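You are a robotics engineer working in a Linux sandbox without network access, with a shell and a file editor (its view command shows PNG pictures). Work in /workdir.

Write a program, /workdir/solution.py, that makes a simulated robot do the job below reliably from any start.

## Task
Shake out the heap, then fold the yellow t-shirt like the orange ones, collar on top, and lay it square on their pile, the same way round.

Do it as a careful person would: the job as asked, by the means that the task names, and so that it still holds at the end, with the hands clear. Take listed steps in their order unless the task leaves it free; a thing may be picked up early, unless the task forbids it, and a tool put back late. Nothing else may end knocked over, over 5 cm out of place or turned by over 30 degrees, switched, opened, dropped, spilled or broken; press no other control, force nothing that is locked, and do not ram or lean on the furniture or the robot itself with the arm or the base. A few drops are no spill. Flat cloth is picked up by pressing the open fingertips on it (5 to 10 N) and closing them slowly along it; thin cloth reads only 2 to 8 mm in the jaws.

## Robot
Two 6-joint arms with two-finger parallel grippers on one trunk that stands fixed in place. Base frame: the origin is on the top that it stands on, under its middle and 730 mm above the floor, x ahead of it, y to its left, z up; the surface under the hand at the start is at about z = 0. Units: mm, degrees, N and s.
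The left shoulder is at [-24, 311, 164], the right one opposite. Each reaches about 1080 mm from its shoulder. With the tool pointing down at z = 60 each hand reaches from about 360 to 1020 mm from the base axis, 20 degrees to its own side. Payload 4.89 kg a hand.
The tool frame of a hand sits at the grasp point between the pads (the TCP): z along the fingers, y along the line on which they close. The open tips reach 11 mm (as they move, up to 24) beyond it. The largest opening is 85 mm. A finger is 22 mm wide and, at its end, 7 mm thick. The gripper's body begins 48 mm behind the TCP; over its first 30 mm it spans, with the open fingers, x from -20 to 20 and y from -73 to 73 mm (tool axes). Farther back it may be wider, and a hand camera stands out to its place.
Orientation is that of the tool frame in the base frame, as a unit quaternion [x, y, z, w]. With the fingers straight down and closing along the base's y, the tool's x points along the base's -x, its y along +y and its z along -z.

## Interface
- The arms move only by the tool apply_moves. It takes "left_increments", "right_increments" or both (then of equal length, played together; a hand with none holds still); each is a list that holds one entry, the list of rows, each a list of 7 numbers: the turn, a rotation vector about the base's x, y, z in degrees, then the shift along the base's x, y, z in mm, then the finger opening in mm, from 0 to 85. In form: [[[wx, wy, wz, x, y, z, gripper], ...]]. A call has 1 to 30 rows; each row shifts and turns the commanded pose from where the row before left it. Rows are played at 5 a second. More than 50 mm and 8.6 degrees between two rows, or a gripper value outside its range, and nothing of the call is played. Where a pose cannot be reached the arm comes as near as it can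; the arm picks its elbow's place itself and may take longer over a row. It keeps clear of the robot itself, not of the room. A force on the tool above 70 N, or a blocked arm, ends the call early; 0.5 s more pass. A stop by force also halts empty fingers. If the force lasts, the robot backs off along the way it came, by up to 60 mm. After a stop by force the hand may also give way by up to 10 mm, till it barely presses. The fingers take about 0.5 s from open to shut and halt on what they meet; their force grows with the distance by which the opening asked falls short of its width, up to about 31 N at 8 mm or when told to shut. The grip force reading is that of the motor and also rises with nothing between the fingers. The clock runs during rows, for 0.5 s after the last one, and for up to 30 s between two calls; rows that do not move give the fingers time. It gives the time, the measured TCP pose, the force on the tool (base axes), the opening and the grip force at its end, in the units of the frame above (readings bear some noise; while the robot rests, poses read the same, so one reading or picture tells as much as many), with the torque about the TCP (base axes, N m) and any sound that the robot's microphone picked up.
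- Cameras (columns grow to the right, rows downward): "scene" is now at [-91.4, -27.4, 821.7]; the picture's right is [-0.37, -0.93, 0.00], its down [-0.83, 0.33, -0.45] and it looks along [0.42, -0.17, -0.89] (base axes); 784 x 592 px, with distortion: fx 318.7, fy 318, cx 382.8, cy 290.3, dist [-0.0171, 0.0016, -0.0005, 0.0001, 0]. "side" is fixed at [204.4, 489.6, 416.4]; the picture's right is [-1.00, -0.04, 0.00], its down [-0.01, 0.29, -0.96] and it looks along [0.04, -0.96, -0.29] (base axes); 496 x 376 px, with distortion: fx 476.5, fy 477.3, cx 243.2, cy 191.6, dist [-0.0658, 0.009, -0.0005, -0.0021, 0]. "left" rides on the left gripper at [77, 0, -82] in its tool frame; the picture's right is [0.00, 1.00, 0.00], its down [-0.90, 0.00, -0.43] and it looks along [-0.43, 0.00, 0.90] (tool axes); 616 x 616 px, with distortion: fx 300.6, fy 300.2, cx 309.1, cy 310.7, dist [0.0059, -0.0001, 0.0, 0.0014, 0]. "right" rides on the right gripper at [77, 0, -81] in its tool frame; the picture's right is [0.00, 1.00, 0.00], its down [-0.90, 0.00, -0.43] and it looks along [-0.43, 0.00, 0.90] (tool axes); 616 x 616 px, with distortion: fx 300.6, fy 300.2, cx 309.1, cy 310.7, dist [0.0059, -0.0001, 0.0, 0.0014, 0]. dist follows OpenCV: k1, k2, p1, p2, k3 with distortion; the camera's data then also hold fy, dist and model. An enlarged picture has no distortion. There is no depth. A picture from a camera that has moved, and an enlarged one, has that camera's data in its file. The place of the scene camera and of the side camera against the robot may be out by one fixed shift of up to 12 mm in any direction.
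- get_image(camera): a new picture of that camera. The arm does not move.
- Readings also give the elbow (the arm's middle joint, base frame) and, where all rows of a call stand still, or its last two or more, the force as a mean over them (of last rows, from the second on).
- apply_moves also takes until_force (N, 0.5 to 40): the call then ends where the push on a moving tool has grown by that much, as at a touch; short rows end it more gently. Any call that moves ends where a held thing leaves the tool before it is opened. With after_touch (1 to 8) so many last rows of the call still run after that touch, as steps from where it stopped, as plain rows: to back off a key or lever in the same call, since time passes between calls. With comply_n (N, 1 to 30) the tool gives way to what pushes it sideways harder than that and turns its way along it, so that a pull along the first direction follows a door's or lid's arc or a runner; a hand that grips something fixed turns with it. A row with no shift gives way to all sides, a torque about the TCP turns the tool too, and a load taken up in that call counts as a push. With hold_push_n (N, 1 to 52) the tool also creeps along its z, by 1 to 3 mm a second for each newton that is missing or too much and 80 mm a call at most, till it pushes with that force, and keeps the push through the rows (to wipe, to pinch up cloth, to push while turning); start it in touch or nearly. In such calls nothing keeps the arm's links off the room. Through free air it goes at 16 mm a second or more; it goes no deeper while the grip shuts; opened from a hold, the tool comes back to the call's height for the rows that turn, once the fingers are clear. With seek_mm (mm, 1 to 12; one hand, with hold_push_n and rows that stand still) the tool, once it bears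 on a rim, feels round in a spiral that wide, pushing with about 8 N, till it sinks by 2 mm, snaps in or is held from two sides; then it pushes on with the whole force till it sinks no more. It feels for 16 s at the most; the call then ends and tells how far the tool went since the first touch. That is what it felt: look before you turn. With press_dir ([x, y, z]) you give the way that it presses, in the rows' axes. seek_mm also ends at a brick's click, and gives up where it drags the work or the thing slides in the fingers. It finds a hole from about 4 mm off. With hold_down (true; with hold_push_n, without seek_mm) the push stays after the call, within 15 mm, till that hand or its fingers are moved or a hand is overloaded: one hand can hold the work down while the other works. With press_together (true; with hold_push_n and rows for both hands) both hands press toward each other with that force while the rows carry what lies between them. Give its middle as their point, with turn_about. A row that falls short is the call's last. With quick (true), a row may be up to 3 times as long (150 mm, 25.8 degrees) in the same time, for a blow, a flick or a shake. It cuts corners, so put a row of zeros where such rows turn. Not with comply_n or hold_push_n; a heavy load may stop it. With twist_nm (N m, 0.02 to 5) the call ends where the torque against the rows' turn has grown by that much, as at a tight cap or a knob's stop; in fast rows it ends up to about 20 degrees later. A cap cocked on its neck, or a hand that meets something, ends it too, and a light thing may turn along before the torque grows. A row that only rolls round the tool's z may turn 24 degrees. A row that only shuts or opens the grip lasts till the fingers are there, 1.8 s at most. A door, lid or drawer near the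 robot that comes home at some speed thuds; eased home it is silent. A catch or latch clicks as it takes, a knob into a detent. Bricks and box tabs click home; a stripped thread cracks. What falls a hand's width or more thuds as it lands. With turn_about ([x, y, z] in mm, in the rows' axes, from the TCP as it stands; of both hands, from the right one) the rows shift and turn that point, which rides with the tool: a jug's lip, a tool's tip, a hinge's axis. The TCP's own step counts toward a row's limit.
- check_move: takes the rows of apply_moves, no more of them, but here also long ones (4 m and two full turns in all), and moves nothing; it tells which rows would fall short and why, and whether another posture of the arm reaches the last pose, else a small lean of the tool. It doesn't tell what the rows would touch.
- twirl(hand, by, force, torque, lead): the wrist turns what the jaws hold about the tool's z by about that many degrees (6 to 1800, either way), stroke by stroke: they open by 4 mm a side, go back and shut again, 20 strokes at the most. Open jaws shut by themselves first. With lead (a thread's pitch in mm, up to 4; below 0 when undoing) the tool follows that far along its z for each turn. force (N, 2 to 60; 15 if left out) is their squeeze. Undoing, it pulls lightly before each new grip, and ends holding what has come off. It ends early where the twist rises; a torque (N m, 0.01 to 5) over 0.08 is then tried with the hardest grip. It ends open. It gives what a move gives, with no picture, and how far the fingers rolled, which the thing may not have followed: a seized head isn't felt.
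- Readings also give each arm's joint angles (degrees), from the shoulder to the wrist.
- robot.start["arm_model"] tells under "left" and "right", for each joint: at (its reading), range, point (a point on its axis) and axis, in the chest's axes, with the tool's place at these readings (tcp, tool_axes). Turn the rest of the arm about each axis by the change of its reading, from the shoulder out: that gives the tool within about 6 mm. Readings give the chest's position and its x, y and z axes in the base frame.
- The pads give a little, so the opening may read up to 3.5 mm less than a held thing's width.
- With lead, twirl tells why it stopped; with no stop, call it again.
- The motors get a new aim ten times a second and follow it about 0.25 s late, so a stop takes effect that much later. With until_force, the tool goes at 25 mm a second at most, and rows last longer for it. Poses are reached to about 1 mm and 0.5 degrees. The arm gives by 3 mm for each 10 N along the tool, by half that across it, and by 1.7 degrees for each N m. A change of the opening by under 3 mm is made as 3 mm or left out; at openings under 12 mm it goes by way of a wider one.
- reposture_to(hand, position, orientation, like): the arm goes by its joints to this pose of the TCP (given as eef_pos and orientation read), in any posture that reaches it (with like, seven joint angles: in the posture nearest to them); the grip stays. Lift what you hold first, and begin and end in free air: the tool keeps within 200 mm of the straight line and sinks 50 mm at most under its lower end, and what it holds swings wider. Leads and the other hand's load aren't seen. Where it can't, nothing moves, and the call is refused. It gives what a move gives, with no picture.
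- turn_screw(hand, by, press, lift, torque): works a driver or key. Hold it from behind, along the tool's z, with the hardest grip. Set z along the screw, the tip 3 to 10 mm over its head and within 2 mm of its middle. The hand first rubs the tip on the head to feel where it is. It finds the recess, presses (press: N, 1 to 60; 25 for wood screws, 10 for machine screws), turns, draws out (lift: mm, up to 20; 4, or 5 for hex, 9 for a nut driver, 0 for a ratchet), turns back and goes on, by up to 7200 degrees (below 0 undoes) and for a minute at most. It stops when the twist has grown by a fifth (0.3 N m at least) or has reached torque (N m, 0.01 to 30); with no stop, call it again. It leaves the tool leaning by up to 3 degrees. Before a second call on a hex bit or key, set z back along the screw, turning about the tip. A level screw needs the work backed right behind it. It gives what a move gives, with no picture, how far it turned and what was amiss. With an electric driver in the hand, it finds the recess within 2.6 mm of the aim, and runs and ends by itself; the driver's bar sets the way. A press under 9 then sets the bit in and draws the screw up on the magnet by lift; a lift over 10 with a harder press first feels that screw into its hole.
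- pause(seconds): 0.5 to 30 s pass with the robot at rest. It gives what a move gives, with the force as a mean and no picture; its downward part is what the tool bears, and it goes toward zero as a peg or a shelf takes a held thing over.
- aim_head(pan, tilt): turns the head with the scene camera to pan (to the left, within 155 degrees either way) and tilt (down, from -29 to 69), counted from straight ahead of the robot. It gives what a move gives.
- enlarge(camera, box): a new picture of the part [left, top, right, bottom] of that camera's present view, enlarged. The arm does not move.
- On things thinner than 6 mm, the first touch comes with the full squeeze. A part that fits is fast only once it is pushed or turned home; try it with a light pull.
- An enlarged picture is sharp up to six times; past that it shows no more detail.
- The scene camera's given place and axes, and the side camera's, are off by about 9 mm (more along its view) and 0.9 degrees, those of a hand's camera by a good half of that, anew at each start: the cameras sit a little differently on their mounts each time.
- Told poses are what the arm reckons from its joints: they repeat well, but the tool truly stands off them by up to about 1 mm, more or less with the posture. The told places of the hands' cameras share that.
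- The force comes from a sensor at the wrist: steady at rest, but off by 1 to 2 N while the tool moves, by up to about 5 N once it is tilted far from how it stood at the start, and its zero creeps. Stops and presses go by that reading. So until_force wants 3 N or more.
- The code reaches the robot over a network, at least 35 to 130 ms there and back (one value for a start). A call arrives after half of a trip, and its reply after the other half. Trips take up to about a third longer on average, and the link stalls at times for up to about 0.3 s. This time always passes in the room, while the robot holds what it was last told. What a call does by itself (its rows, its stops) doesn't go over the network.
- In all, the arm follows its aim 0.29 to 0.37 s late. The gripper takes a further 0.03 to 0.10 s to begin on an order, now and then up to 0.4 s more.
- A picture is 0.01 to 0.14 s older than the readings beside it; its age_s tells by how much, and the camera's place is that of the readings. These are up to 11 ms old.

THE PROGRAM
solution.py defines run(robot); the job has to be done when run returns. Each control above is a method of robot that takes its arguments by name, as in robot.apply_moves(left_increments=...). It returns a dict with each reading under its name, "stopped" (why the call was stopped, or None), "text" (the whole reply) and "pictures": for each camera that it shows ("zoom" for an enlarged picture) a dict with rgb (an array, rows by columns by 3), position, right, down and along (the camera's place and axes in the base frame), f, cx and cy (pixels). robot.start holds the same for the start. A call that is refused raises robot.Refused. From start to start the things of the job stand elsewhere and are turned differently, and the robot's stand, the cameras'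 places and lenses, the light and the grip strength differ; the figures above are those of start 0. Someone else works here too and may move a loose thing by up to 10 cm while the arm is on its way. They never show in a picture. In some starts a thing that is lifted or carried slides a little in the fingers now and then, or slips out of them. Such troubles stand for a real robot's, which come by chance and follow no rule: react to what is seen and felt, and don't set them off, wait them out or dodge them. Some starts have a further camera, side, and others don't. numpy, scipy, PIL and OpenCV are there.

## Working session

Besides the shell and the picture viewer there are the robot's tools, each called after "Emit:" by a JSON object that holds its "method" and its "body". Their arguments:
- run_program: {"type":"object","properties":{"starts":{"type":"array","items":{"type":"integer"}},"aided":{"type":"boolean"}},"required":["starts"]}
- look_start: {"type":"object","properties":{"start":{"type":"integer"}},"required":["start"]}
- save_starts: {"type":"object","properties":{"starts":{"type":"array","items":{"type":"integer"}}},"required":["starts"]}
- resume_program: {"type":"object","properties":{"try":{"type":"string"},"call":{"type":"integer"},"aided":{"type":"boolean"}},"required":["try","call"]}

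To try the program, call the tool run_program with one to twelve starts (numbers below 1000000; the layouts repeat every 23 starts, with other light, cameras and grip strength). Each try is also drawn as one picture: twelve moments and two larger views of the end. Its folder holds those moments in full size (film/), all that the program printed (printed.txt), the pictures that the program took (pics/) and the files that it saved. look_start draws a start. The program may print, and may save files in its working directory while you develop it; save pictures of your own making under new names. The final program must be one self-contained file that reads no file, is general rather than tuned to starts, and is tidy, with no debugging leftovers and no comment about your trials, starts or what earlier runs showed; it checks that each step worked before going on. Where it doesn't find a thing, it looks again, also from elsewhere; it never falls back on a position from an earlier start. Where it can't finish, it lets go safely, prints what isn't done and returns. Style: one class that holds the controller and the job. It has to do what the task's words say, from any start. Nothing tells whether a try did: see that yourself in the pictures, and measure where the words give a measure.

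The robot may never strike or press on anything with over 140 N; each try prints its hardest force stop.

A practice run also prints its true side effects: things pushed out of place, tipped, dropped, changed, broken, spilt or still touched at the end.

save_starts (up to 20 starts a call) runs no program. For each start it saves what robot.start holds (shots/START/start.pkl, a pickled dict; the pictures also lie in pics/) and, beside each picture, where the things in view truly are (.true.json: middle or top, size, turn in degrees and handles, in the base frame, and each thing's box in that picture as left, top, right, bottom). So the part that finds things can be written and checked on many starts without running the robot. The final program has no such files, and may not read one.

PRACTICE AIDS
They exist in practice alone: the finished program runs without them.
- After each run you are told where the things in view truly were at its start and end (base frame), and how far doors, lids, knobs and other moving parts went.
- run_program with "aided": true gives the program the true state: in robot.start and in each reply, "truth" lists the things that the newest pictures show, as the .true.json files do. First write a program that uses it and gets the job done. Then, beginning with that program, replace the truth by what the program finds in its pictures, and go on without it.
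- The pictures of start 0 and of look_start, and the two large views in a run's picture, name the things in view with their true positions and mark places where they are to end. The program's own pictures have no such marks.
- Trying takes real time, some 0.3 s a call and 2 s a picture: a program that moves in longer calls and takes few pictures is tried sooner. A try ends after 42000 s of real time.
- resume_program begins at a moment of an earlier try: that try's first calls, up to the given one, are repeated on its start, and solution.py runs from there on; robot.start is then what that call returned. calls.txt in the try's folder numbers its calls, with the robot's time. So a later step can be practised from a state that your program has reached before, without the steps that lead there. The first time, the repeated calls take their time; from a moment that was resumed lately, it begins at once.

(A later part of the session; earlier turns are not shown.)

```bash
cd /workdir; cat dev/ctl.py | sed -n 1,5p; cat dev/survey.py dev/match.py dev/log.py dev/e8.py dev/ids.py dev/build.py dev/m.sh
```

```text
class ShirtFolder:
    def __init__(self, robot):
        self.robot = robot
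        self.state = dict(robot.start)
        chest = np.array(self.state["chest position"], float)
    # ---------------------------------------------------------------- the room

    def table_edge(self, pictures, axis, sign, across):
        """Where the wood ends and a wall begins, along a base axis."""
        scores = []
        for picture in pictures:
            logs, known = self.top_view(picture)
            hue = 2.5 * logs[..., 1] - 1.5 * logs[..., 0] - logs[..., 2]
            lane = (self.map_xy[..., 1 - axis] > across[0]) & (self.map_xy[..., 1 - axis] < across[1])
            hue = np.where(known & lane & (hue < 0.4), hue, np.nan)
            step = np.roll(hue, 6 * sign, axis) - np.roll(hue, -6 * sign, axis)
            line = np.roll(logs[..., 1], -5 * sign, axis) - logs[..., 1]
            scores.append(np.clip(step, -0.2, 0.2) + 0.15 * np.clip(line, 0, 0.4))
        scores = np.concatenate(scores, 1 - axis)
        profile = np.nansum(scores, 1 - axis) / np.maximum(np.isfinite(scores).sum(1 - axis), 60)
        places = self.map_xy[:, 0, 0] if axis == 0 else self.map_xy[0, :, 1]
        profile[sign * places < 400] = 0
        if profile.max() < 0.06:
            raise Trouble("the edge of the table is not in view")
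        near = (np.abs(places - places[profile.argmax()]) < 20) & (profile > 0.6 * profile.max())
        return float(np.average(places[near], weights=profile[near]))

    def find_walls(self, pictures):
        self.wall_x = self.table_edge(pictures, 0, 1, (-520, 150))
        self.wall_y = self.table_edge(pictures, 1, -1, (220, self.wall_x - 30))

    def find_pile(self, picture):
        """Middle, heading of the collar end and size (length, width) of the top orange shirt."""
        colours = self.colours(picture, PILE_TOP - 9)
        lit = self.largest(self.morph(colours["orange"], cv2.MORPH_OPEN, 7))
        near = cv2.distanceTransform((~lit).astype(np.uint8), cv2.DIST_L2, 5) * MAP_STEP < 220
        pile = self.largest(lit | self.morph(colours["reddish"], cv2.MORPH_OPEN, 3) & near)
        pile |= self.morph(self.hull(pile), cv2.MORPH_ERODE, 5)
        inside = self.morph(pile, cv2.MORPH_ERODE, 21)
        sun, hills = colours["white"] & inside, colours["green"] & inside
        hidden = self.morph(pile, cv2.MORPH_DILATE, 5) & ~colours["known"]
        if pile.sum() * MAP_STEP ** 2 < 25000 or min(sun.sum(), hills.sum()) < 50 or hidden.sum() > 30:
            raise Trouble("the pile is not in full view")
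        collar = heading(self.map_xy[sun].mean(0) - self.map_xy[hills].mean(0))
        return self.fit_box(pile, collar)

    def fit_box(self, mask, guess):
        """Middle, heading and size of the rectangle that fits a mask's straight sides best."""
        edge = self.outline(mask)
        best = None
        for angle in guess + np.arange(-15, 15.1, 0.5):
            frame = turned(angle)
            local = edge @ frame.T
            low, high = np.percentile(local, [2, 98], axis=0)
            middle, sides, error = (low + high) / 2, np.zeros((2, 2)), 0.0
            for axis in (0, 1):
                straight = np.abs(local[:, 1 - axis] - middle[1 - axis]) < 0.4 * (high - low)[1 - axis]
                for end, half in enumerate((local[:, axis] < middle[axis], local[:, axis] >= middle[axis])):
                    values = np.append(local[straight & half, axis], (low, high)[end][axis])
                    sides[end, axis] = np.median(values)
                    error += np.abs(values - sides[end, axis]).mean()
            if best is None or error < best[0]:
                best = error, sides.mean(0) @ frame, float(wrap(angle)), sides[1] - sides[0]
        return best[1:]

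    def find_other_heap(self, picture):
        blue = self.largest(self.morph(self.colours(picture, 20.0)["blue"] & (self.map_xy[..., 1] < self.wall_y + 1200),
                                       cv2.MORPH_OPEN, 7))
        if blue.sum() * MAP_STEP ** 2 > 8000:
            middle, radius = cv2.minEnclosingCircle(self.outline(blue).astype(np.float32))
            self.obstacles["other heap"] = (np.array(middle), 0.9 * radius, 125.0)

    # ---------------------------------------------------------------- the shirt's pattern

    @staticmethod
    def frame(origin, angle):
        """Origin and the rows across, along of a shirt whose collar points to this heading."""
        return np.asarray(origin, float), np.stack([direction(angle - 90), direction(angle)])

    @staticmethod
    def pattern_outline(spacing=6.0):
        """Points round the flat shirt and their outward normals."""
        corners = np.vstack([PATTERN, PATTERN[-2:0:-1] * [-1, 1]])
        points, normals = [], []
        for a, b in zip(corners, np.roll(corners, -1, 0)):
            count = round(np.linalg.norm(b - a) / spacing)
            points.extend(a + np.outer((np.arange(count) + 0.5) / count, b - a))
            normals.extend([unit([b[1] - a[1], a[0] - b[0]])] * count)
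        return np.array(points), np.array(normals)

    @staticmethod
    def kinks(line, span):
        """Corners of a closed line and the directions in which they point."""
        back, ahead = unit(np.roll(line, span, 0) - line), unit(np.roll(line, -span, 0) - line)
        sharp = (back * ahead).sum(1)
        peaks = (sharp > -0.75) & (sharp == ndimage.maximum_filter1d(sharp, span + 3, mode="wrap"))
        return line[peaks], -unit(back + ahead)[peaks]

    def settle(self, distance, pivot, turn, local, facing, schedule):
        """Slide and turn copies of some pattern points, given as complex numbers, onto the outline nearby."""
        slope = -unit(np.stack(np.gradient(distance), -1)) @ [1, 1j]
        for width, reach in schedule:
            arm = turn * local
            cells = np.rint(self.to_map(np.stack([(pivot + arm).real, (pivot + arm).imag], -1))).astype(int)
            cells = np.clip(cells[..., 1], 0, MAP_SHAPE[0] - 1), np.clip(cells[..., 0], 0, MAP_SHAPE[1] - 1)
            error, normal = distance[cells], turn * facing
            fits = ((slope[cells] * normal.conj()).real > 0.85) * np.exp(-(error / width) ** 2) * (np.abs(local) < reach)
            rates = np.stack([normal.real, normal.imag, (1j * arm * normal.conj()).real / 100], -1)
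            weighted = np.swapaxes(rates * fits[..., None], 1, 2)
            step = -np.linalg.solve(weighted @ rates + 0.3 * np.eye(3), weighted @ error[..., None])
            pivot, turn = pivot + step[:, 0] + 1j * step[:, 1], turn * np.exp(0.01j * step[:, 2])
        return pivot, turn, fits

    def match_pattern(self, mask):
        """Where the flat shirt's outline runs along most of the outline that is seen."""
        inside = mask.astype(np.uint8)
        distance = MAP_STEP * (cv2.distanceTransform(1 - inside, cv2.DIST_L2, 5) - cv2.distanceTransform(inside, cv2.DIST_L2, 5))
        distance = cv2.GaussianBlur(distance, (0, 0), 1.2)
        outline, normals = self.pattern_outline()
        points = outline @ [1, 1j]
        own, own_way = (a @ [1, 1j] for a in self.kinks(outline, 4))
        seen, seen_way = (a @ [1, 1j] for a in self.kinks(self.outline(mask), 11))
        if not len(seen):
            return None
        turn = (seen_way[:, None, None] / own_way[:, None] * np.exp([-0.2j, 0.2j])).reshape(-1, 1)
        local = points - np.tile(np.repeat(own, 2), len(seen))[:, None]
        pivot, turn, fits = self.settle(distance, np.repeat(seen, 2 * len(own))[:, None], turn, local, normals @ [1, 1j],
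                                        ((14, 110), (12, 160), (12, 250), (10, 600), (8, 600), (7, 600), (7, 600)))
        origin = pivot + turn * (local[:, :1] - points[0])
        cloth = (self.map_xy[::8, ::8][mask[::8, ::8]] @ [1, 1j] - origin) / turn
        across, along = np.abs(cloth.real), cloth.imag
        covered = ((along > -10) & (along < 495 - 0.5 * np.maximum(across - 70, 0))
                   & (across < np.where(along > 260, 285, 185))).mean(1)
        scores = 6 * fits @ np.where(outline[:, 1] > 255, 1.3, 0.7) + 500 * (covered - 1)
        best = scores.argmax()
        return dict(frame=self.frame([origin[best, 0].real, origin[best, 0].imag], np.angle(turn[best, 0], deg=True) + 90),
                    score=scores[best], points=outline, normals=normals, fits=fits[best] > 0.3, distance=distance)

    def refit(self, match, place, low, high):
        """Where a place of the pattern lies by the outline within a box alone: the frame there, and how well it fits."""
        origin, axes = match["frame"]
        part = self.within(match, low, high)
        steps = np.array([-20.0, 0.0, 20.0])
        start = (origin + place @ axes) @ [1, 1j]
        pivot = (start + steps[:, None] + 1j * steps).reshape(-1, 1)
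        pivot, turn, fits = self.settle(match["distance"], pivot, np.full_like(pivot, axes[0] @ [1, 1j]),
                                        (match["points"][part] - place) @ [1, 1j], match["normals"][part] @ [1, 1j],
                                        [(width, 600) for width in (16, 12, 10, 8, 6, 6, 6)])
        best = np.argmax(fits.mean(1) - np.abs(pivot[:, 0] - start) / 250)
        return self.frame([pivot[best, 0].real, pivot[best, 0].imag], np.angle(turn[best, 0], deg=True) + 90), fits[best].mean()

    @staticmethod
    def within(match, low, high):
        return ((match["points"] >= np.minimum(low, high)) & (match["points"] <= np.maximum(low, high))).all(1)

    def find_tips(self, mask):
        """Points of the outline that stick out: (place, way out, the share of a disc round it that is cloth)."""
        disc = cv2.getStructuringElement(cv2.MORPH_ELLIPSE, (31, 31)).astype(np.float32)
        edge, cloth = self.outline(mask), self.map_xy[mask]
        cols, rows = np.rint(self.to_map(edge)).astype(int).T
        fills = cv2.filter2D(mask.astype(np.float32), -1, disc / disc.sum())[rows, cols]
        fills = ndimage.gaussian_filter1d(fills, 1.5, mode="wrap")
        peaks = (fills < 0.39) & (fills == ndimage.minimum_filter1d(fills, 31, mode="wrap"))
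        return [(tip, unit(tip - cloth[np.linalg.norm(cloth - tip, axis=1) < 45].mean(0)), fill)
                for tip, fill in zip(edge[peaks], fills[peaks])]

    def find_corner(self, mask, match, kind, side):
        """The tip that sticks out where a corner of the pattern belongs: (place, way out, how sure), or None."""
        origin, axes = match["frame"]
        corner, outward = np.multiply(CORNERS[kind], [side, 1])
        seen = max(match["fits"][self.within(match, corner - 90, corner + 90)].mean(), 0.6)
        tips = [(tip, out, seen - np.linalg.norm(tip - origin - corner @ axes) / 260 - 0.15 * (1 - out @ (outward @ axes)))
                for tip, out, _ in self.find_tips(mask)]
        return max((tip for tip in tips if tip[2] > 0.1), key=lambda tip: tip[2], default=None)

import time, traceback, json
class Logged(ShirtFolder):
    z_depth=2.; taper=7.; waist_inset=42.; pile_lead=55.; end_shift=5.; waist_shift=3.; inward=5.; lay_speed=200.; sink=18.; redo_until=0.
    def note(self,*a):
        with open('log.txt','a') as f: print(*[np.round(x,2).tolist() if isinstance(x,(np.ndarray,float,np.floating)) else x for x in a],file=f)
    n=0
    def call(self,name,**k):
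        t=time.time(); r=super().call(name,**k); self.n+=1
        o={a:b for a,b in k.items() if 'increments' not in a and a!='quick'}
        rows=[len(b[0]) for a,b in k.items() if 'increments' in a][:1]
        text=[l for l in r.get('text','').split('\n') if l and not l.startswith(('left','right','clock','chest','head pan','truth'))]
        self.note(f"#{self.n} t={r.get('clock')} real={time.time()-t:.0f} {name} {rows} {o}", 'STOP '+str(r['stopped']) if r.get('stopped') else '', ' | '.join(text)[:400] if name=='apply_moves' else '')
        if name=='apply_moves':
            for h in HANDS:
                if h+'_increments' in k: self.note('     ',h,self.pose(h).round().astype(int).tolist(),'F',self.force(h),'gap',self.gap(h))
        if r.get('truth') and name=='get_image':
            self.note('   truth',json.dumps([{a:b for a,b in t.items() if a!='box'} for t in r['truth'] if 'shirt' in t['name']],separators=(',',':')))
        return r
    def check_gaps(self,hand,gaps,rows):
        if gaps.min()<5:
            i=gaps.argmin(); k=int(np.argmin([p[i].min() for p in self.parts])); name=(['joint','wallx','wally','table','self','mast']+list(self.obstacles)+['arm'])[k]; j=int(self.parts[k][i].argmin())
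            self.note('      tight',hand,round(float(gaps.min())),name,divmod(j,18) if name=='arm' else divmod(j,10) if name=='self' else j,'row',int(i),'of',len(rows),rows[i].round().astype(int).tolist())
        super().check_gaps(hand,gaps,rows)
    plans=[]
    def plan(self,routes):
        p=super().plan(routes); self.plans.append({h:(p[h][:,:6] if h in p else self.pose(h)[None]).round(1).tolist() for h in HANDS}); return p
    def match_pattern(self,mask):
        m=super().match_pattern(mask)
        if m: self.note('match',round(m['score']),m['frame'][0].round(),round(heading(m['frame'][1][1]),1))
        return m
    def side_grasps(self,mask,match,side):
        r=super().side_grasps(mask,match,side)
        if r: self.note('side',side,r[0].place.round(),r[1].place.round(),r[2],r[3])
        return r
    def pinch(self,grasps,*a,**k):
        self.note('pinch',{h:g.place.round().tolist() for h,g in grasps.items()}); super().pinch(grasps,*a,**k)
    def hang(self,*a):
        r=super().hang(*a); self.note('span',r); return r
    def find_pile(self,p):
        r=super().find_pile(p); self.note('pile',*r); return r
    def align_camera(self,h,p):
        super().align_camera(h,p); self.note('camera',h,self.camera_error[h])
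    def shake_and_string_out(self):
        r=super().shake_and_string_out(); self.note('trailing',*r); return r
for _n in ('shake_out','lay_out','fold_sides','stack','set_down','check_pile'):
    def _w(self,*a,_n=_n): self.note('==',_n,self.state['clock']); return getattr(ShirtFolder,_n)(self,*a)
    setattr(Logged,_n,_w)

class Enough(Exception): pass
class Exp(Logged):
    def pic(self,c): return self.call('get_image',camera=c)['pictures'][c]
    def views(self):
        self.pic('scene')
        if 'side' in self.robot.start['pictures']: self.pic('side')
    def shake_out(self,*a):
        if self.state['clock']>145: raise Enough()
        super().shake_out(*a)
    def lay_out(self,*a):
        if self.state['clock']>180: raise Enough()
        super().lay_out(*a)
    def carry(self,path,tilts=None):
        super().carry(path,tilts)
        if tilts: self.views()
    def fold_sides(self,hold):
        super().fold_sides(hold); self.views()
    def set_down(self):
        self.views(); super().set_down()
def run(robot):
    f=Exp(robot); sid=start_id(robot.start); f.note('START',sid,VARIANTS.get(sid))
    for k,v in VARIANTS.get(sid,{}).items(): setattr(f,k,v)
    try:
        f.call('aim_head',pan=0,tilt=60)
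        f.run(); print('end',f.state['clock'])
    except Exception as e:
        f.note(traceback.format_exc()); print('FAIL',f.state.get('clock'),repr(e)[:100])
    f.views()
    json.dump(f.plans,open('plans.json','w')); f.plans.clear()
VARIANTS={2:dict(taper=15.),5:dict(inward=0.),6:dict(taper=15.,inward=10.),20:dict(waist_inset=30.),17:dict(taper=15.,inward=0.),11:dict(taper=15.),4:dict(taper=15.)}
IDS={0: (388.5, 381.1, 319), 1: (387.7, 350.8, 352), 2: (561.1, 366.7, 396), 3: (385.8, 510.5, 357), 4: (386.6, 340.1, 380), 5: (475.2, 357.1, 326), 6: (388.0, 424.3, 412), 7: (558.3, 405.9, 362), 8: (560.0, 379.4, 317), 9: (560.8, 485.1, 315), 10: (474.3, 414.7, 347), 11: (473.6, 468.6, 319), 12: (560.7, 330.0, 349), 13: (474.5, 461.6, 317), 14: (386.4, 329.0, 326), 15: (561.0, 474.0, 315), 16: (388.6, 340.4, 380), 17: (474.7, 381.3, 352), 18: (387.2, 309.4, 333), 19: (474.6, 337.3, 370), 20: (385.3, 453.9, 375), 21: (470.9, 440.0, 356), 22: (557.0, 455.9, 315), 23: (474.0, 334.5, 384), 24: (388.2, 374.9, 364), 25: (559.4, 346.2, 344)}
def start_id(st):
    k=(st["left_eef_pos"][0],st["right_eef_pos"][0],round(st["pictures"]["scene"]["f"]))
    return min(IDS,key=lambda i:sum(abs(a-b) for a,b in zip(IDS[i],k)))
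import sys
parts=sys.argv[2:]
open(sys.argv[1],'w').write(''.join(open(f'/workdir/dev/{p}.py').read() for p in parts))
#!/bin/bash
# usage: m.sh EXP starts...
cd /workdir; e=$1; shift
python3 dev/build.py tmp/sol.py head ctl survey match job log ids $e && echo "$@" | tr ' ' '\n' | OMP_NUM_THREADS=1 OPENBLAS_NUM_THREADS=1 xargs -P2 -I{} python3 dev/runmock.py tmp/sol.py {}
```

```bash
cd /workdir; cat tmp/fin.py tmp/looks3.py tmp/common.py; ls runs | tail -30; ls runs/017_start6 | head -50; cat runs/017_start6/log.txt | cut -c1-220
```

```text
from common import *
ims=[];lab=[]
for d in sys.argv[1:]:
    ev=events('/workdir/runs/'+d)
    e=[e for e in ev if e['cam']=='left'][-1]; pl=[x for x in open('/workdir/runs/'+d+'/log.txt') if x.startswith('pile')][-1]; px,py=eval(pl[5:pl.index(']')+1])
    ims+=[ortho(load_pic(e['file']),62,(px-180,px+180),(py-200,py+200),0.8)]; lab+=[d]
    sides=[e for e in ev if e['cam']=='side' and e['file']]
    ims+=[cv2.imread(sides[0]['file'])[60:330,:300]]; lab+=['']
    fl=sorted(glob.glob(f'/workdir/runs/{d}/film/*.png')); print(len(fl),fl[-5:])
    for k in (8,9,10): ims.append(cv2.imread(fl[k])[130:480,150:540]); lab.append(k)
mont(ims,'/workdir/tmp/m1.png',5,400,lab)
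from looks import *
import json
def truth(e):
    for x in e['notes']:
        if x.strip().startswith('truth'):
            for t in json.loads(x.strip()[6:]):
                if 'yellow' in t['name']: return t
def vt(e,xr=(130,680),yr=(-680,150)):
    im=ortho(load_pic(e['file']),4,xr,yr,1.3,False); P=lambda p:(int((yr[1]-p[1])/1.3),int((xr[1]-p[0])/1.3))
    for x in e['notes']:
        if x.startswith('pinch'):
            for h,p in eval(x[6:]).items(): cv2.circle(im,P(p),9,(0,0,255) if h=='right' else (255,0,0),2)
    t=truth(e)
    if t:
        for k,p in zip('HHSSN',t['own_corners']+[t['neck']]): cv2.putText(im,k,(P(p)[0]-8,P(p)[1]+8),0,0.8,(255,255,255) if k=='H' else (255,0,255) if k=='S' else (0,255,0),2)
    return im
if __name__=='__main__':
    run=sys.argv[1]; cols=int(sys.argv[2]); ims=[];lab=[]
    for s in sys.argv[3:]:
        for e in events(f'/workdir/runs/{run}_start{s}'):
            n=' '.join(e['notes'])
            if e['file'] and e['t']>20 and re.search('match|box|trailing',n):
                m=re.search(r'match (-?\d+)',n); t=re.search(r'trailing \[.*?\] \[.*?\] (\d+)',n)
                ims.append(vt(e)); lab.append(f"{s} t{e['t']:.0f} "+('M'+m.group(1) if m else 'T'+t.group(1) if t else 'box'))
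    mont(ims,'/workdir/tmp/m1.png',cols,1960//cols,lab)
import sys,importlib.util,json,pickle,glob,re,numpy as np,cv2
sys.path[:0]=['/workdir/dev','/workdir/tmp']
from geo import *; from mont import mont; from looks import events
spec=importlib.util.spec_from_file_location('sol','/workdir/tmp/sol.py'); m=importlib.util.module_from_spec(spec); spec.loader.exec_module(m)
LAY=json.load(open('/workdir/dev/layouts.json'))
class R:
    def __init__(s,k): s.start=pickle.load(open(f'/workdir/shots/{k if k<26 else k%23}/start.pkl','rb'))
def folder(k):
    f=m.ShirtFolder(R(k)); f.note=lambda *a:None; f.wall_x,f.wall_y=LAY[str(k%23)]['wall']
    for a,b in vars(m.Logged).items():
        if isinstance(b,(int,float)): setattr(f,a,b)
    return f
def pic(e):
    p=load_pic(e['file']); p['last_row']=455; return p
def showmap(f,im,xr,yr):
    (c0,r0),(c1,r1)=f.to_map([[xr[1],yr[1]],[xr[0],yr[0]]]).astype(int); return im[max(r0,0):r1,max(c0,0):c1]
011_start20
012_start10
013_start10
014_start10
015_start0
015_start1
015_start11
015_start13
015_start5
015_start6
016_start0
016_start1
016_start11
016_start13
016_start2
016_start4
016_start5
016_start6
017_start0
017_start1
017_start11
017_start13
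017_start17
017_start18
017_start2
017_start20
017_start4
017_start5
017_start6
017_start9
calls.txt
film
film.png
log.txt
pics
plans.json
printed.txt
solution.py
START 6 {'taper': 15.0, 'inward': 10.0}
#1 t=1.4 real=9 aim_head [] {'pan': 0, 'tilt': 60}  
#2 t=2.7 real=10 apply_moves [2] {}  
      left [296, 188, 429, 0, 0, 0] F [0.3, -0.2, 0.5] gap 85.0
      right [391, -251, 450, 0, 0, 0] F [0.0, -1.0, -0.4] gap 85.0
#3 t=None real=3 get_image [] {'camera': 'left'}  
   truth [{"name":"yellow t-shirt","centre":[283.0,-137.0,35.0],"corners":[[183.0,-109.0,6.0],[218.0,-234.0,10.0],[368.0,-175.0,10.0],[351.0,-28.0,4.0]],"top_z":128.0,"own_corners":[[288.0,-56.0,2.0],[306.0,-132.0,1.0],[
pile [192.33, 211.24] -1.97 [219.46, 197.51]
#4 t=None real=3 get_image [] {'camera': 'right'}  
   truth [{"name":"yellow t-shirt","centre":[283.0,-137.0,35.0],"corners":[[183.0,-109.0,6.0],[218.0,-234.0,10.0],[368.0,-175.0,10.0],[351.0,-28.0,4.0]],"top_z":128.0,"own_corners":[[288.0,-56.0,2.0],[306.0,-132.0,1.0],[
#5 t=4.9 real=14 apply_moves [6] {}  
      left [166, 153, 441, -115, 0, 0] F [0.3, 0.1, 0.1] gap 85.0
      right [412, -402, 431, 0, 0, 0] F [-0.2, -0.6, 0.0] gap 85.0
#6 t=None real=3 get_image [] {'camera': 'left'}  
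   truth [{"name":"yellow t-shirt","centre":[283.0,-137.0,35.0],"corners":[[183.0,-109.0,6.0],[218.0,-234.0,10.0],[368.0,-175.0,10.0],[351.0,-28.0,4.0]],"top_z":128.0,"own_corners":[[288.0,-56.0,2.0],[306.0,-132.0,1.0],[
#7 t=7.5 real=18 apply_moves [9] {}  
      left [220, 270, 440, 66, 0, 0] F [-0.3, 0.0, 0.1] gap 85.0
      right [412, -402, 430, 0, 0, 0] F [0.1, -0.7, -0.5] gap 85.0
#8 t=None real=4 get_image [] {'camera': 'left'}  
   truth [{"name":"yellow t-shirt","centre":[283.0,-137.0,35.0],"corners":[[183.0,-109.0,6.0],[218.0,-234.0,10.0],[368.0,-175.0,10.0],[351.0,-28.0,4.0]],"top_z":128.0,"own_corners":[[288.0,-56.0,2.0],[306.0,-132.0,1.0],[
likeness 0.95
camera left [-0.63, -5.8]
#9 t=9.2 real=11 apply_moves [4] {}  
      left [312, 379, 430, 0, 0, 0] F [-0.2, -0.3, -0.1] gap 85.0
      right [319, -190, 440, -60, 0, 0] F [0.6, -1.2, -0.2] gap 85.0
#10 t=None real=2 get_image [] {'camera': 'right'}  
   truth [{"name":"yellow t-shirt","centre":[283.0,-137.0,35.0],"corners":[[183.0,-109.0,6.0],[218.0,-234.0,10.0],[368.0,-175.0,10.0],[351.0,-28.0,4.0]],"top_z":128.0,"own_corners":[[288.0,-56.0,2.0],[306.0,-132.0,1.0],[
#11 t=11.8 real=16 apply_moves [9] {}  
      left [312, 378, 430, 0, 0, 0] F [-0.1, -0.3, 0.3] gap 85.0
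      right [255, -77, 440, 121, 0, 0] F [0.7, -1.3, -0.7] gap 85.0
#12 t=None real=3 get_image [] {'camera': 'right'}  
   truth [{"name":"yellow t-shirt","centre":[283.0,-137.0,35.0],"corners":[[183.0,-109.0,6.0],[218.0,-234.0,10.0],[368.0,-175.0,10.0],[351.0,-28.0,4.0]],"top_z":128.0,"own_corners":[[288.0,-56.0,2.0],[306.0,-132.0,1.0],[
likeness 0.95
camera right [5.11, 2.81]
#13 t=14.0 real=12 apply_moves [6] {}  
      left [222, 176, 431, 0, 0, 0] F [0.3, 0.1, 0.3] gap 85.0
      right [392, -252, 449, 0, 0, 0] F [0.6, -0.5, -0.4] gap 85.0
#14 t=None real=4 get_image [] {'camera': 'right'}  
   truth [{"name":"yellow t-shirt","centre":[283.0,-137.0,35.0],"corners":[[183.0,-109.0,6.0],[218.0,-234.0,10.0],[368.0,-175.0,10.0],[351.0,-28.0,4.0]],"top_z":128.0,"own_corners":[[288.0,-56.0,2.0],[306.0,-132.0,1.0],[
match 240 [77.0, 184.0] -34.1
== shake_out 14.0
pinch {'right': [222.0, -219.0]}
#15 t=16.0 real=104 apply_moves [6] {}  
      right [222, -219, 5, 55, -6, -8] F [0.3, -1.6, 2.3] gap 41.0
#16 t=24.1 real=878 apply_moves [9] {'hold_push_n': 7.0}  
      right [223, -219, 6, 54, -6, -8] F [-0.6, -1.9, 7.1] gap 3.9
#17 t=31.3 real=290 apply_moves [30] {}  
      left [412, -52, 400, 0, 0, 0] F [0.0, 0.0, 0.0] gap 85.0
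      right [506, -532, 30, 55, 20, -7] F [0.5, -0.7, 0.3] gap 3.5
#18 t=None real=5 get_image [] {'camera': 'left'}  
   truth [{"name":"yellow t-shirt","centre":[526.0,-354.0,21.0],"corners":[[432.0,-466.0,9.0],[503.0,-538.0,22.0],[604.0,-178.0,6.0],[527.0,-85.0,6.0]],"top_z":73.0,"own_corners":[[527.0,-85.0,6.0],[524.0,-283.0,2.0],[44
trailing [526.0, -88.0] [0.05, 1.0] 444.75
#19 t=33.5 real=55 apply_moves [6] {}  
      left [312, 378, 430, 0, 0, 0] F [0.0, -0.2, 0.3] gap 85.0
      right [498, -529, 140, 55, 20, -9] F [-0.3, -1.2, -1.1] gap 34.3
pinch {'right': [525.0, -106.0]}
#20 t=35.6 real=17 apply_moves [7] {}  
      right [525, -105, 2, 87, 0, 0] F [-0.2, -1.2, 0.9] gap 40.6
#21 t=43.6 real=332 apply_moves [9] {'hold_push_n': 7.0}  
      right [526, -106, 2, 87, 0, 0] F [-0.9, -0.6, 7.2] gap 3.9
#22 t=50.5 real=389 apply_moves [29] {}  
      left [412, -52, 399, 0, 0, 0] F [0.1, -0.5, 0.1] gap 85.0
      right [506, -532, 29, 87, 20, -7] F [-0.6, -1.1, -0.4] gap 3.9
#23 t=None real=7 get_image [] {'camera': 'left'}  
   truth [{"name":"yellow t-shirt","centre":[506.0,-261.0,15.0],"corners":[[458.0,-45.0,11.0],[498.0,-552.0,19.0],[532.0,-528.0,25.0],[553.0,-68.0,11.0]],"top_z":48.0,"own_corners":[[504.0,-510.0,37.0],[529.0,-247.0,39.0
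trailing [460.0, -46.0] [-0.67, 0.74] 488.04
#24 t=52.7 real=101 apply_moves [6] {}  
      left [312, 378, 431, 0, 0, 0] F [0.2, -0.3, -0.1] gap 85.0
      right [498, -529, 140, 87, 20, -10] F [0.0, -1.2, 0.3] gap 33.9
pinch {'right': [472.0, -59.0]}
#25 t=55.4 real=32 apply_moves [10] {}  
      right [471, -59, 3, -48, 0, 0] F [-0.4, -0.8, 1.4] gap 40.2
#26 t=58.7 real=211 apply_moves [9] {'hold_push_n': 7.0}  
      right [474, -59, 3, -48, 1, 0] F [0.8, -0.7, 6.9] gap 5.1
#27 t=65.5 real=272 apply_moves [29] {}  
      left [412, -52, 400, 0, 0, 0] F [-0.6, 0.0, 0.3] gap 85.0
      right [505, -533, 29, -48, 20, -7] F [-0.8, 0.1, -0.1] gap 4.7
#28 t=None real=5 get_image [] {'camera': 'left'}  
   truth [{"name":"yellow t-shirt","centre":[535.0,-353.0,16.0],"corners":[[460.0,-113.0,3.0],[508.0,-557.0,35.0],[619.0,-490.0,42.0],[516.0,-96.0,5.0]],"top_z":71.0,"own_corners":[[506.0,-93.0,4.0],[629.0,-218.0,2.0],[5
trailing [506.0, -96.0] [0.47, 0.88] 437.16
#29 t=67.7 real=74 apply_moves [6] {}  
      left [312, 379, 430, 0, 0, 0] F [0.3, 0.0, -0.2] gap 85.0
      right [496, -529, 140, -48, 20, -9] F [-0.3, -0.9, -0.1] gap 34.3
pinch {'right': [498.0, -112.0]}
#30 t=70.2 real=25 apply_moves [9] {}  
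      right [498, -112, 2, 62, 0, 0] F [0.2, -0.8, -0.3] gap 40.6
#31 t=78.2 real=304 apply_moves [9] {'hold_push_n': 7.0}  
      right [500, -112, 2, 62, 0, 0] F [-1.2, 1.3, 7.3] gap 3.9
#32 t=85.2 real=201 apply_moves [29] {}  
      left [412, -52, 400, 0, 0, 0] F [-0.3, 0.2, -0.2] gap 85.0
      right [506, -533, 30, 62, 20, -7] F [0.4, -0.7, -0.1] gap 3.5
#33 t=None real=5 get_image [] {'camera': 'left'}  
   truth [{"name":"yellow t-shirt","centre":[496.0,-312.0,14.0],"corners":[[446.0,-525.0,19.0],[509.0,-555.0,27.0],[519.0,-68.0,14.0],[452.0,-92.0,15.0]],"top_z":60.0,"own_corners":[[514.0,-516.0,31.0],[408.0,-325.0,2.0]
trailing [516.0, -66.0] [0.43, 0.91] 466.95
#34 t=87.4 real=66 apply_moves [6] {}  
      left [313, 379, 430, 0, 0, 0] F [-0.3, 0.4, -0.1] gap 85.0
      right [498, -530, 140, 62, 20, -9] F [0.4, -1.6, -0.2] gap 33.5
pinch {'right': [508.0, -82.0]}
#35 t=89.4 real=34 apply_moves [7] {}  
      right [508, -81, 2, 65, 0, 0] F [0.0, -1.2, -0.4] gap 40.6
#36 t=97.5 real=286 apply_moves [9] {'hold_push_n': 7.0}  
      right [510, -81, 2, 65, 0, 0] F [-0.6, -1.1, 7.4] gap 4.3
#37 t=104.6 real=231 apply_moves [29] {}  
      left [412, -52, 400, 0, 0, 0] F [-0.6, -0.1, 0.0] gap 85.0
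      right [506, -532, 30, 65, 20, -7] F [0.5, -0.2, 0.6] gap 4.3
#38 t=None real=5 get_image [] {'camera': 'left'}  
   truth [{"name":"yellow t-shirt","centre":[488.0,-292.0,13.0],"corners":[[389.0,-128.0,10.0],[488.0,-549.0,24.0],[529.0,-540.0,24.0],[508.0,-42.0,2.0]],"top_z":48.0,"own_corners":[[478.0,-25.0,3.0],[581.0,-244.0,2.0],[
trailing [476.0, -28.0] [-0.35, 0.94] 504.77
pinch {'left': [482.0, -45.0]}
#39 t=106.7 real=70 apply_moves [6] {}  
      left [482, -44, 2, -70, 0, 0] F [-0.2, -0.3, 0.7] gap 39.8
#40 t=114.7 real=365 apply_moves [9] {'hold_push_n': 7.0}  
      left [483, -45, 1, -70, 0, 0] F [-1.6, -1.4, 7.1] gap 3.9
== lay_out 114.7
#41 t=117.3 real=96 apply_moves [5] {}  
      left [391, -5, 389, -72, 0, 0] F [0.1, 0.0, -0.7] gap 3.5
      right [393, -479, 390, 62, 10, -10] F [0.6, -0.5, -0.2] gap 4.3
#42 t=121.7 real=146 apply_moves [20] {'until_force': 3.5} STOP stopped in row 19 (right hand): the force on the tool changed by as much as was asked; the commanded pose now lies on the row's line, as far along as the to
      left [391, 48, 389, -72, 0, 0] F [-0.2, -2.7, -0.5] gap 3.5
      right [393, -531, 391, 62, 10, -10] F [0.8, 1.7, 0.2] gap 4.7
span 566.97
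#43 t=126.8 real=195 apply_moves [20] {}  
      left [573, 43, 20, -73, 18, 0] F [0.8, -1.0, 0.3] gap 3.5
      right [571, -525, 20, 62, 17, -10] F [0.3, 1.3, -0.7] gap 4.3
#44 t=129.7 real=65 apply_moves [8] {}  
      left [222, 176, 430, 0, 0, 0] F [-0.2, -0.2, 0.4] gap 85.0
      right [392, -252, 450, 0, 0, 0] F [0.5, -0.2, -0.2] gap 84.6
#45 t=None real=2 get_image [] {'camera': 'right'}  
   truth [{"name":"yellow t-shirt","centre":[487.0,-235.0,5.0],"corners":[[269.0,-107.0,9.0],[384.0,-432.0,2.0],[624.0,-498.0,6.0],[580.0,67.0,16.0]],"top_z":26.0,"own_corners":[[580.0,67.0,16.0],[414.0,-193.0,1.0],[614.
match 798 [713.0, -68.0] -138.0
side 1 [584.0, 60.0] [320.0, -295.0] False 1.4
hold (False, -1) False
pinch {'left': [584.0, 60.0], 'right': [320.0, -295.0]}
#46 t=131.9 real=23 apply_moves [6] {}  
      left [584, 60, 4, -13, 10, -2] F [0.9, 0.3, 0.6] gap 40.6
      right [320, -296, 4, 42, -8, -7] F [0.3, -0.6, -0.2] gap 40.2
#47 t=140.0 real=301 apply_moves [9] {'hold_push_n': 7.0}  
      left [586, 60, 4, -13, 10, -2] F [-0.6, -1.4, 6.6] gap 1.6
      right [321, -295, 4, 42, -7, -7] F [0.9, -1.1, 6.0] gap 4.7
== lay_out 140.0
#48 t=141.9 real=67 apply_moves [6] {}  
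      left [391, 25, 410, 24, 10, 0] F [0.6, 0.3, -0.5] gap 1.6
      right [391, -404, 411, 78, -10, -10] F [0.9, -0.6, -1.0] gap 4.3
#49 t=144.1 real=89 apply_moves [20] {'until_force': 3.5} STOP stopped in row 8 (left hand): the force on the tool changed by as much as was asked; the commanded pose now lies on the row's line, as far along as the tool 
      left [392, 50, 410, 24, 10, 0] F [0.9, -2.4, 0.2] gap 1.6
      right [391, -429, 411, 78, -10, -10] F [1.0, 2.2, -0.6] gap 4.3
span 467.3
#50 t=149.0 real=179 apply_moves [20] {}  
      left [572, 43, 21, 24, 10, 0] F [0.3, -0.6, 0.4] gap 1.6
      right [572, -424, 20, 79, 17, -11] F [-0.4, 0.3, -0.4] gap 4.3
#51 t=151.8 real=71 apply_moves [8] {}  
      left [222, 177, 430, 0, 0, 0] F [0.1, -0.4, 0.1] gap 85.0
      right [391, -252, 451, 0, 0, 0] F [0.5, -0.9, -1.0] gap 85.0
#52 t=None real=2 get_image [] {'camera': 'right'}  
   truth [{"name":"yellow t-shirt","centre":[455.0,-240.0,5.0],"corners":[[266.0,-39.0,4.0],[243.0,-380.0,4.0],[572.0,-456.0,2.0],[596.0,45.0,7.0]],"top_z":26.0,"own_corners":[[577.0,46.0,14.0],[288.0,-34.0,2.0],[254.0,-
match 648 [425.0, 9.0] -78.1
side -1 [580.0, 40.0] [600.0, -395.0] False 1.12
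side 1 [355.0, -31.0] [423.0, -449.0] True 2.7200000286102295
hold (True, -1) True
pinch {'left': [355.0, -31.0], 'right': [423.0, -449.0]}
#53 t=154.2 real=36 apply_moves [6] {}  
      left [355, -32, 2, -79, 0, 1] F [0.2, 0.0, 0.4] gap 41.0
      right [423, -449, 2, -78, 0, 0] F [0.2, -0.4, 0.5] gap 40.6
#54 t=162.2 real=292 apply_moves [9] {'hold_push_n': 7.0}  
      left [357, -33, 2, -79, 0, 0] F [-0.8, -0.3, 7.2] gap 4.7
      right [425, -449, 2, -78, 0, 0] F [1.6, -0.2, 4.4] gap 3.5
== fold_sides 162.2
#55 t=163.8 real=41 apply_moves [4] {}  
      left [323, 14, 377, -88, 0, 0] F [-0.3, -0.6, -0.4] gap 4.3
      right [323, -393, 375, -88, 0, 0] F [0.3, -0.5, -1.2] gap 3.5
#56 t=166.0 real=52 apply_moves [20] {'until_force': 3.5} STOP stopped in row 9 (right hand): the force on the tool changed by as much as was asked; the commanded pose now lies on the row's line, as far along as the tool
      left [323, 43, 376, -88, 0, 0] F [-0.2, -3.3, -0.1] gap 4.3
      right [323, -423, 375, -88, 0, 0] F [0.5, 2.1, -0.7] gap 3.5
span 454.47
#57 t=170.8 real=103 apply_moves [20] {}  
      left [397, 38, 15, -88, 0, 0] F [-0.2, -1.3, 0.3] gap 4.3
      right [368, -417, 15, -88, 0, 0] F [0.5, -0.7, 0.1] gap 3.5
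#58 t=None real=3 get_image [] {'camera': 'scene'}  
   truth [{"name":"yellow t-shirt","centre":[439.0,-213.0,10.0],"corners":[[368.0,-431.0,21.0],[489.0,-442.0,10.0],[523.0,44.0,2.0],[398.0,52.0,21.0]],"top_z":32.0,"own_corners":[[435.0,40.0,2.0],[445.0,28.0,14.0],[479.0
#59 t=None real=3 get_image [] {'camera': 'side'}  
   truth [{"name":"yellow t-shirt","centre":[439.0,-213.0,10.0],"corners":[[368.0,-431.0,21.0],[489.0,-442.0,10.0],[523.0,44.0,2.0],[398.0,52.0,21.0]],"top_z":32.0,"own_corners":[[435.0,40.0,2.0],[445.0,28.0,14.0],[479.0
#60 t=173.8 real=39 apply_moves [9] {}  
      left [223, 177, 430, 0, 1, 0] F [-0.4, -0.5, -0.1] gap 85.0
      right [391, -252, 450, 0, 0, 0] F [0.1, -0.8, -0.6] gap 84.6
#61 t=None real=1 get_image [] {'camera': 'right'}  
   truth [{"name":"yellow t-shirt","centre":[438.0,-218.0,9.0],"corners":[[383.0,33.0,22.0],[355.0,-423.0,18.0],[488.0,-444.0,10.0],[522.0,36.0,2.0]],"top_z":28.0,"own_corners":[[434.0,32.0,2.0],[443.0,14.0,15.0],[479.0,
box [440.86, -196.19] -92.5 [473.51, 165.03] [[4.05, 4.98], [8.94, 5.16]] [81.46, 0.75]
== stack 173.8
#62 t=None real=1 get_image [] {'camera': 'left'}  
   truth [{"name":"yellow t-shirt","centre":[438.0,-218.0,9.0],"corners":[[383.0,33.0,22.0],[355.0,-423.0,18.0],[488.0,-444.0,10.0],[522.0,36.0,2.0]],"top_z":28.0,"own_corners":[[434.0,32.0,2.0],[443.0,14.0,15.0],[479.0,
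pile [190.81, 216.94] -1.76 [221.84, 198.04]
waist 3549.01 [-10, 30]
pinch {'left': [491.0, -201.0], 'right': [391.0, -197.0]}
#63 t=178.0 real=33 apply_moves [12] {}  
      left [491, -202, 7, -182, 11, -1] F [0.4, 0.3, 0.0] gap 60.1
      right [391, -195, 11, -2, 30, -1] F [-0.3, -1.4, -0.4] gap 60.5
#64 t=187.7 real=311 apply_moves [13] {'hold_push_n': 9.0}  
      left [494, -203, 5, -182, 11, -1] F [1.8, -1.4, 9.1] gap 6.6
      right [394, -196, 9, -2, 30, -1] F [0.2, -0.3, 4.0] gap 6.2
#65 t=192.9 real=145 apply_moves [22] {}  
      left [370, 263, 265, -90, 0, 0] F [-0.2, -0.5, 0.0] gap 6.2
      right [368, 161, 265, 90, 2, 40] F [-1.3, -0.6, -1.9] gap 4.7
#66 t=None real=3 get_image [] {'camera': 'scene'}  
   truth [{"name":"yellow t-shirt","centre":[370.0,218.0,166.0],"corners":[[328.0,155.0,64.0],[420.0,157.0,60.0],[431.0,274.0,59.0],[328.0,281.0,72.0]],"top_z":291.0,"own_corners":[[359.0,219.0,42.0],[338.0,189.0,60.0],[
#67 t=None real=4 get_image [] {'camera': 'side'}  
   truth [{"name":"yellow t-shirt","centre":[370.0,218.0,166.0],"corners":[[329.0,152.0,64.0],[421.0,157.0,61.0],[431.0,272.0,59.0],[331.0,282.0,83.0]],"top_z":291.0,"own_corners":[[360.0,218.0,42.0],[338.0,189.0,60.0],[
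#68 t=195.8 real=81 apply_moves [10] {}  
      left [108, 271, 68, -90, 6, 29] F [0.0, -1.4, 1.9] gap 6.2
      right [104, 168, 67, 89, 6, 47] F [-0.1, 0.8, -1.8] gap 4.7
#69 t=None real=4 get_image [] {'camera': 'scene'}  
   truth [{"name":"yellow t-shirt","centre":[199.0,224.0,63.0],"corners":[[106.0,301.0,64.0],[101.0,143.0,66.0],[306.0,140.0,66.0],[315.0,304.0,62.0]],"top_z":94.0,"own_corners":[[312.0,224.0,53.0],[295.0,192.0,54.0],[24
#70 t=None real=4 get_image [] {'camera': 'side'}  
   truth [{"name":"yellow t-shirt","centre":[199.0,224.0,63.0],"corners":[[106.0,301.0,64.0],[101.0,143.0,66.0],[306.0,140.0,66.0],[315.0,304.0,62.0]],"top_z":94.0,"own_corners":[[312.0,224.0,53.0],[295.0,192.0,55.0],[24
== check_pile 195.8
#71 t=199.7 real=47 apply_moves [9] {}  
      left [221, 181, 429, 0, 0, 0] F [-0.2, 0.3, 0.1] gap 84.6
      right [392, -252, 449, 0, 0, 0] F [-0.3, -0.8, -0.6] gap 85.0
#72 t=None real=2 get_image [] {'camera': 'left'}  
   truth [{"name":"yellow t-shirt","centre":[199.0,224.0,63.0],"corners":[[99.0,304.0,77.0],[93.0,142.0,65.0],[307.0,140.0,64.0],[316.0,304.0,61.0]],"top_z":86.0,"own_corners":[[312.0,225.0,52.0],[296.0,192.0,54.0],[248.
packet [15.1, 8.63] -1.0 [234.2, 170.63] [221.84, 198.04] [[3.53, 2.13], [6.67, 4.81]] [-40.25, 0.31]
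#73 t=202.8 real=26 apply_moves [6] {}  
      left [281, 395, 290, -117, -12, -14] F [-1.0, -0.4, 0.4] gap 84.6
      right [412, -401, 431, 0, 0, 0] F [0.7, -0.6, -1.2] gap 85.0
#74 t=None real=2 get_image [] {'camera': 'left'}  
   truth [{"name":"yellow t-shirt","centre":[199.0,224.0,63.0],"corners":[[99.0,307.0,74.0],[93.0,142.0,65.0],[307.0,140.0,64.0],[316.0,304.0,61.0]],"top_z":86.0,"own_corners":[[312.0,225.0,52.0],[296.0,192.0,54.0],[248.
#75 t=205.0 real=32 apply_moves [6] {}  
      left [312, 378, 430, 0, 0, 0] F [0.0, -0.1, -0.1] gap 84.6
      right [269, 33, 290, 113, -11, 25] F [-0.3, -0.5, -1.4] gap 85.0
#76 t=None real=3 get_image [] {'camera': 'right'}  
   truth [{"name":"yellow t-shirt","centre":[199.0,224.0,63.0],"corners":[[98.0,307.0,73.0],[93.0,142.0,65.0],[307.0,140.0,64.0],[316.0,304.0,61.0]],"top_z":86.0,"own_corners":[[312.0,225.0,52.0],[296.0,192.0,54.0],[248.
reach [98.59, 77.97]
TROUBLE the shirt does not lie square on the pile
#77 t=207.2 real=27 apply_moves [6] {}  
      left [221, 182, 430, 0, 0, 0] F [0.0, 0.4, -0.4] gap 84.6
      right [392, -251, 450, 0, 0, 1] F [1.0, -0.5, -0.8] gap 85.0
#78 t=None real=3 get_image [] {'camera': 'scene'}  
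   truth [{"name":"yellow t-shirt","centre":[199.0,224.0,63.0],"corners":[[98.0,307.0,73.0],[93.0,142.0,65.0],[307.0,140.0,64.0],[316.0,304.0,61.0]],"top_z":86.0,"own_corners":[[312.0,225.0,52.0],[296.0,192.0,54.0],[248.
#79 t=None real=1 get_image [] {'camera': 'side'}  
   truth [{"name":"yellow t-shirt","centre":[199.0,224.0,63.0],"corners":[[98.0,307.0,73.0],[93.0,142.0,65.0],[307.0,140.0,64.0],[316.0,304.0,61.0]],"top_z":86.0,"own_corners":[[312.0,225.0,52.0],[296.0,192.0,54.0],[248.
```

```bash
cd /workdir/tmp; python3 fin.py 017_start6 017_start11 017_start18
```

```text
12 ['/workdir/runs/017_start6/film/07_140s.png', '/workdir/runs/017_start6/film/08_162s.png', '/workdir/runs/017_start6/film/09_188s.png', '/workdir/runs/017_start6/film/10_207s.png', '/workdir/runs/017_start6/film/11_207s.png']
12 ['/workdir/runs/017_start11/film/07_157s.png', '/workdir/runs/017_start11/film/08_176s.png', '/workdir/runs/017_start11/film/09_199s.png', '/workdir/runs/017_start11/film/10_223s.png', '/workdir/runs/017_start11/film/11_233s.png']
12 ['/workdir/runs/017_start18/film/07_128s.png', '/workdir/runs/017_start18/film/08_152s.png', '/workdir/runs/017_start18/film/09_162s.png', '/workdir/runs/017_start18/film/10_187s.png', '/workdir/runs/017_start18/film/11_197s.png']
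```

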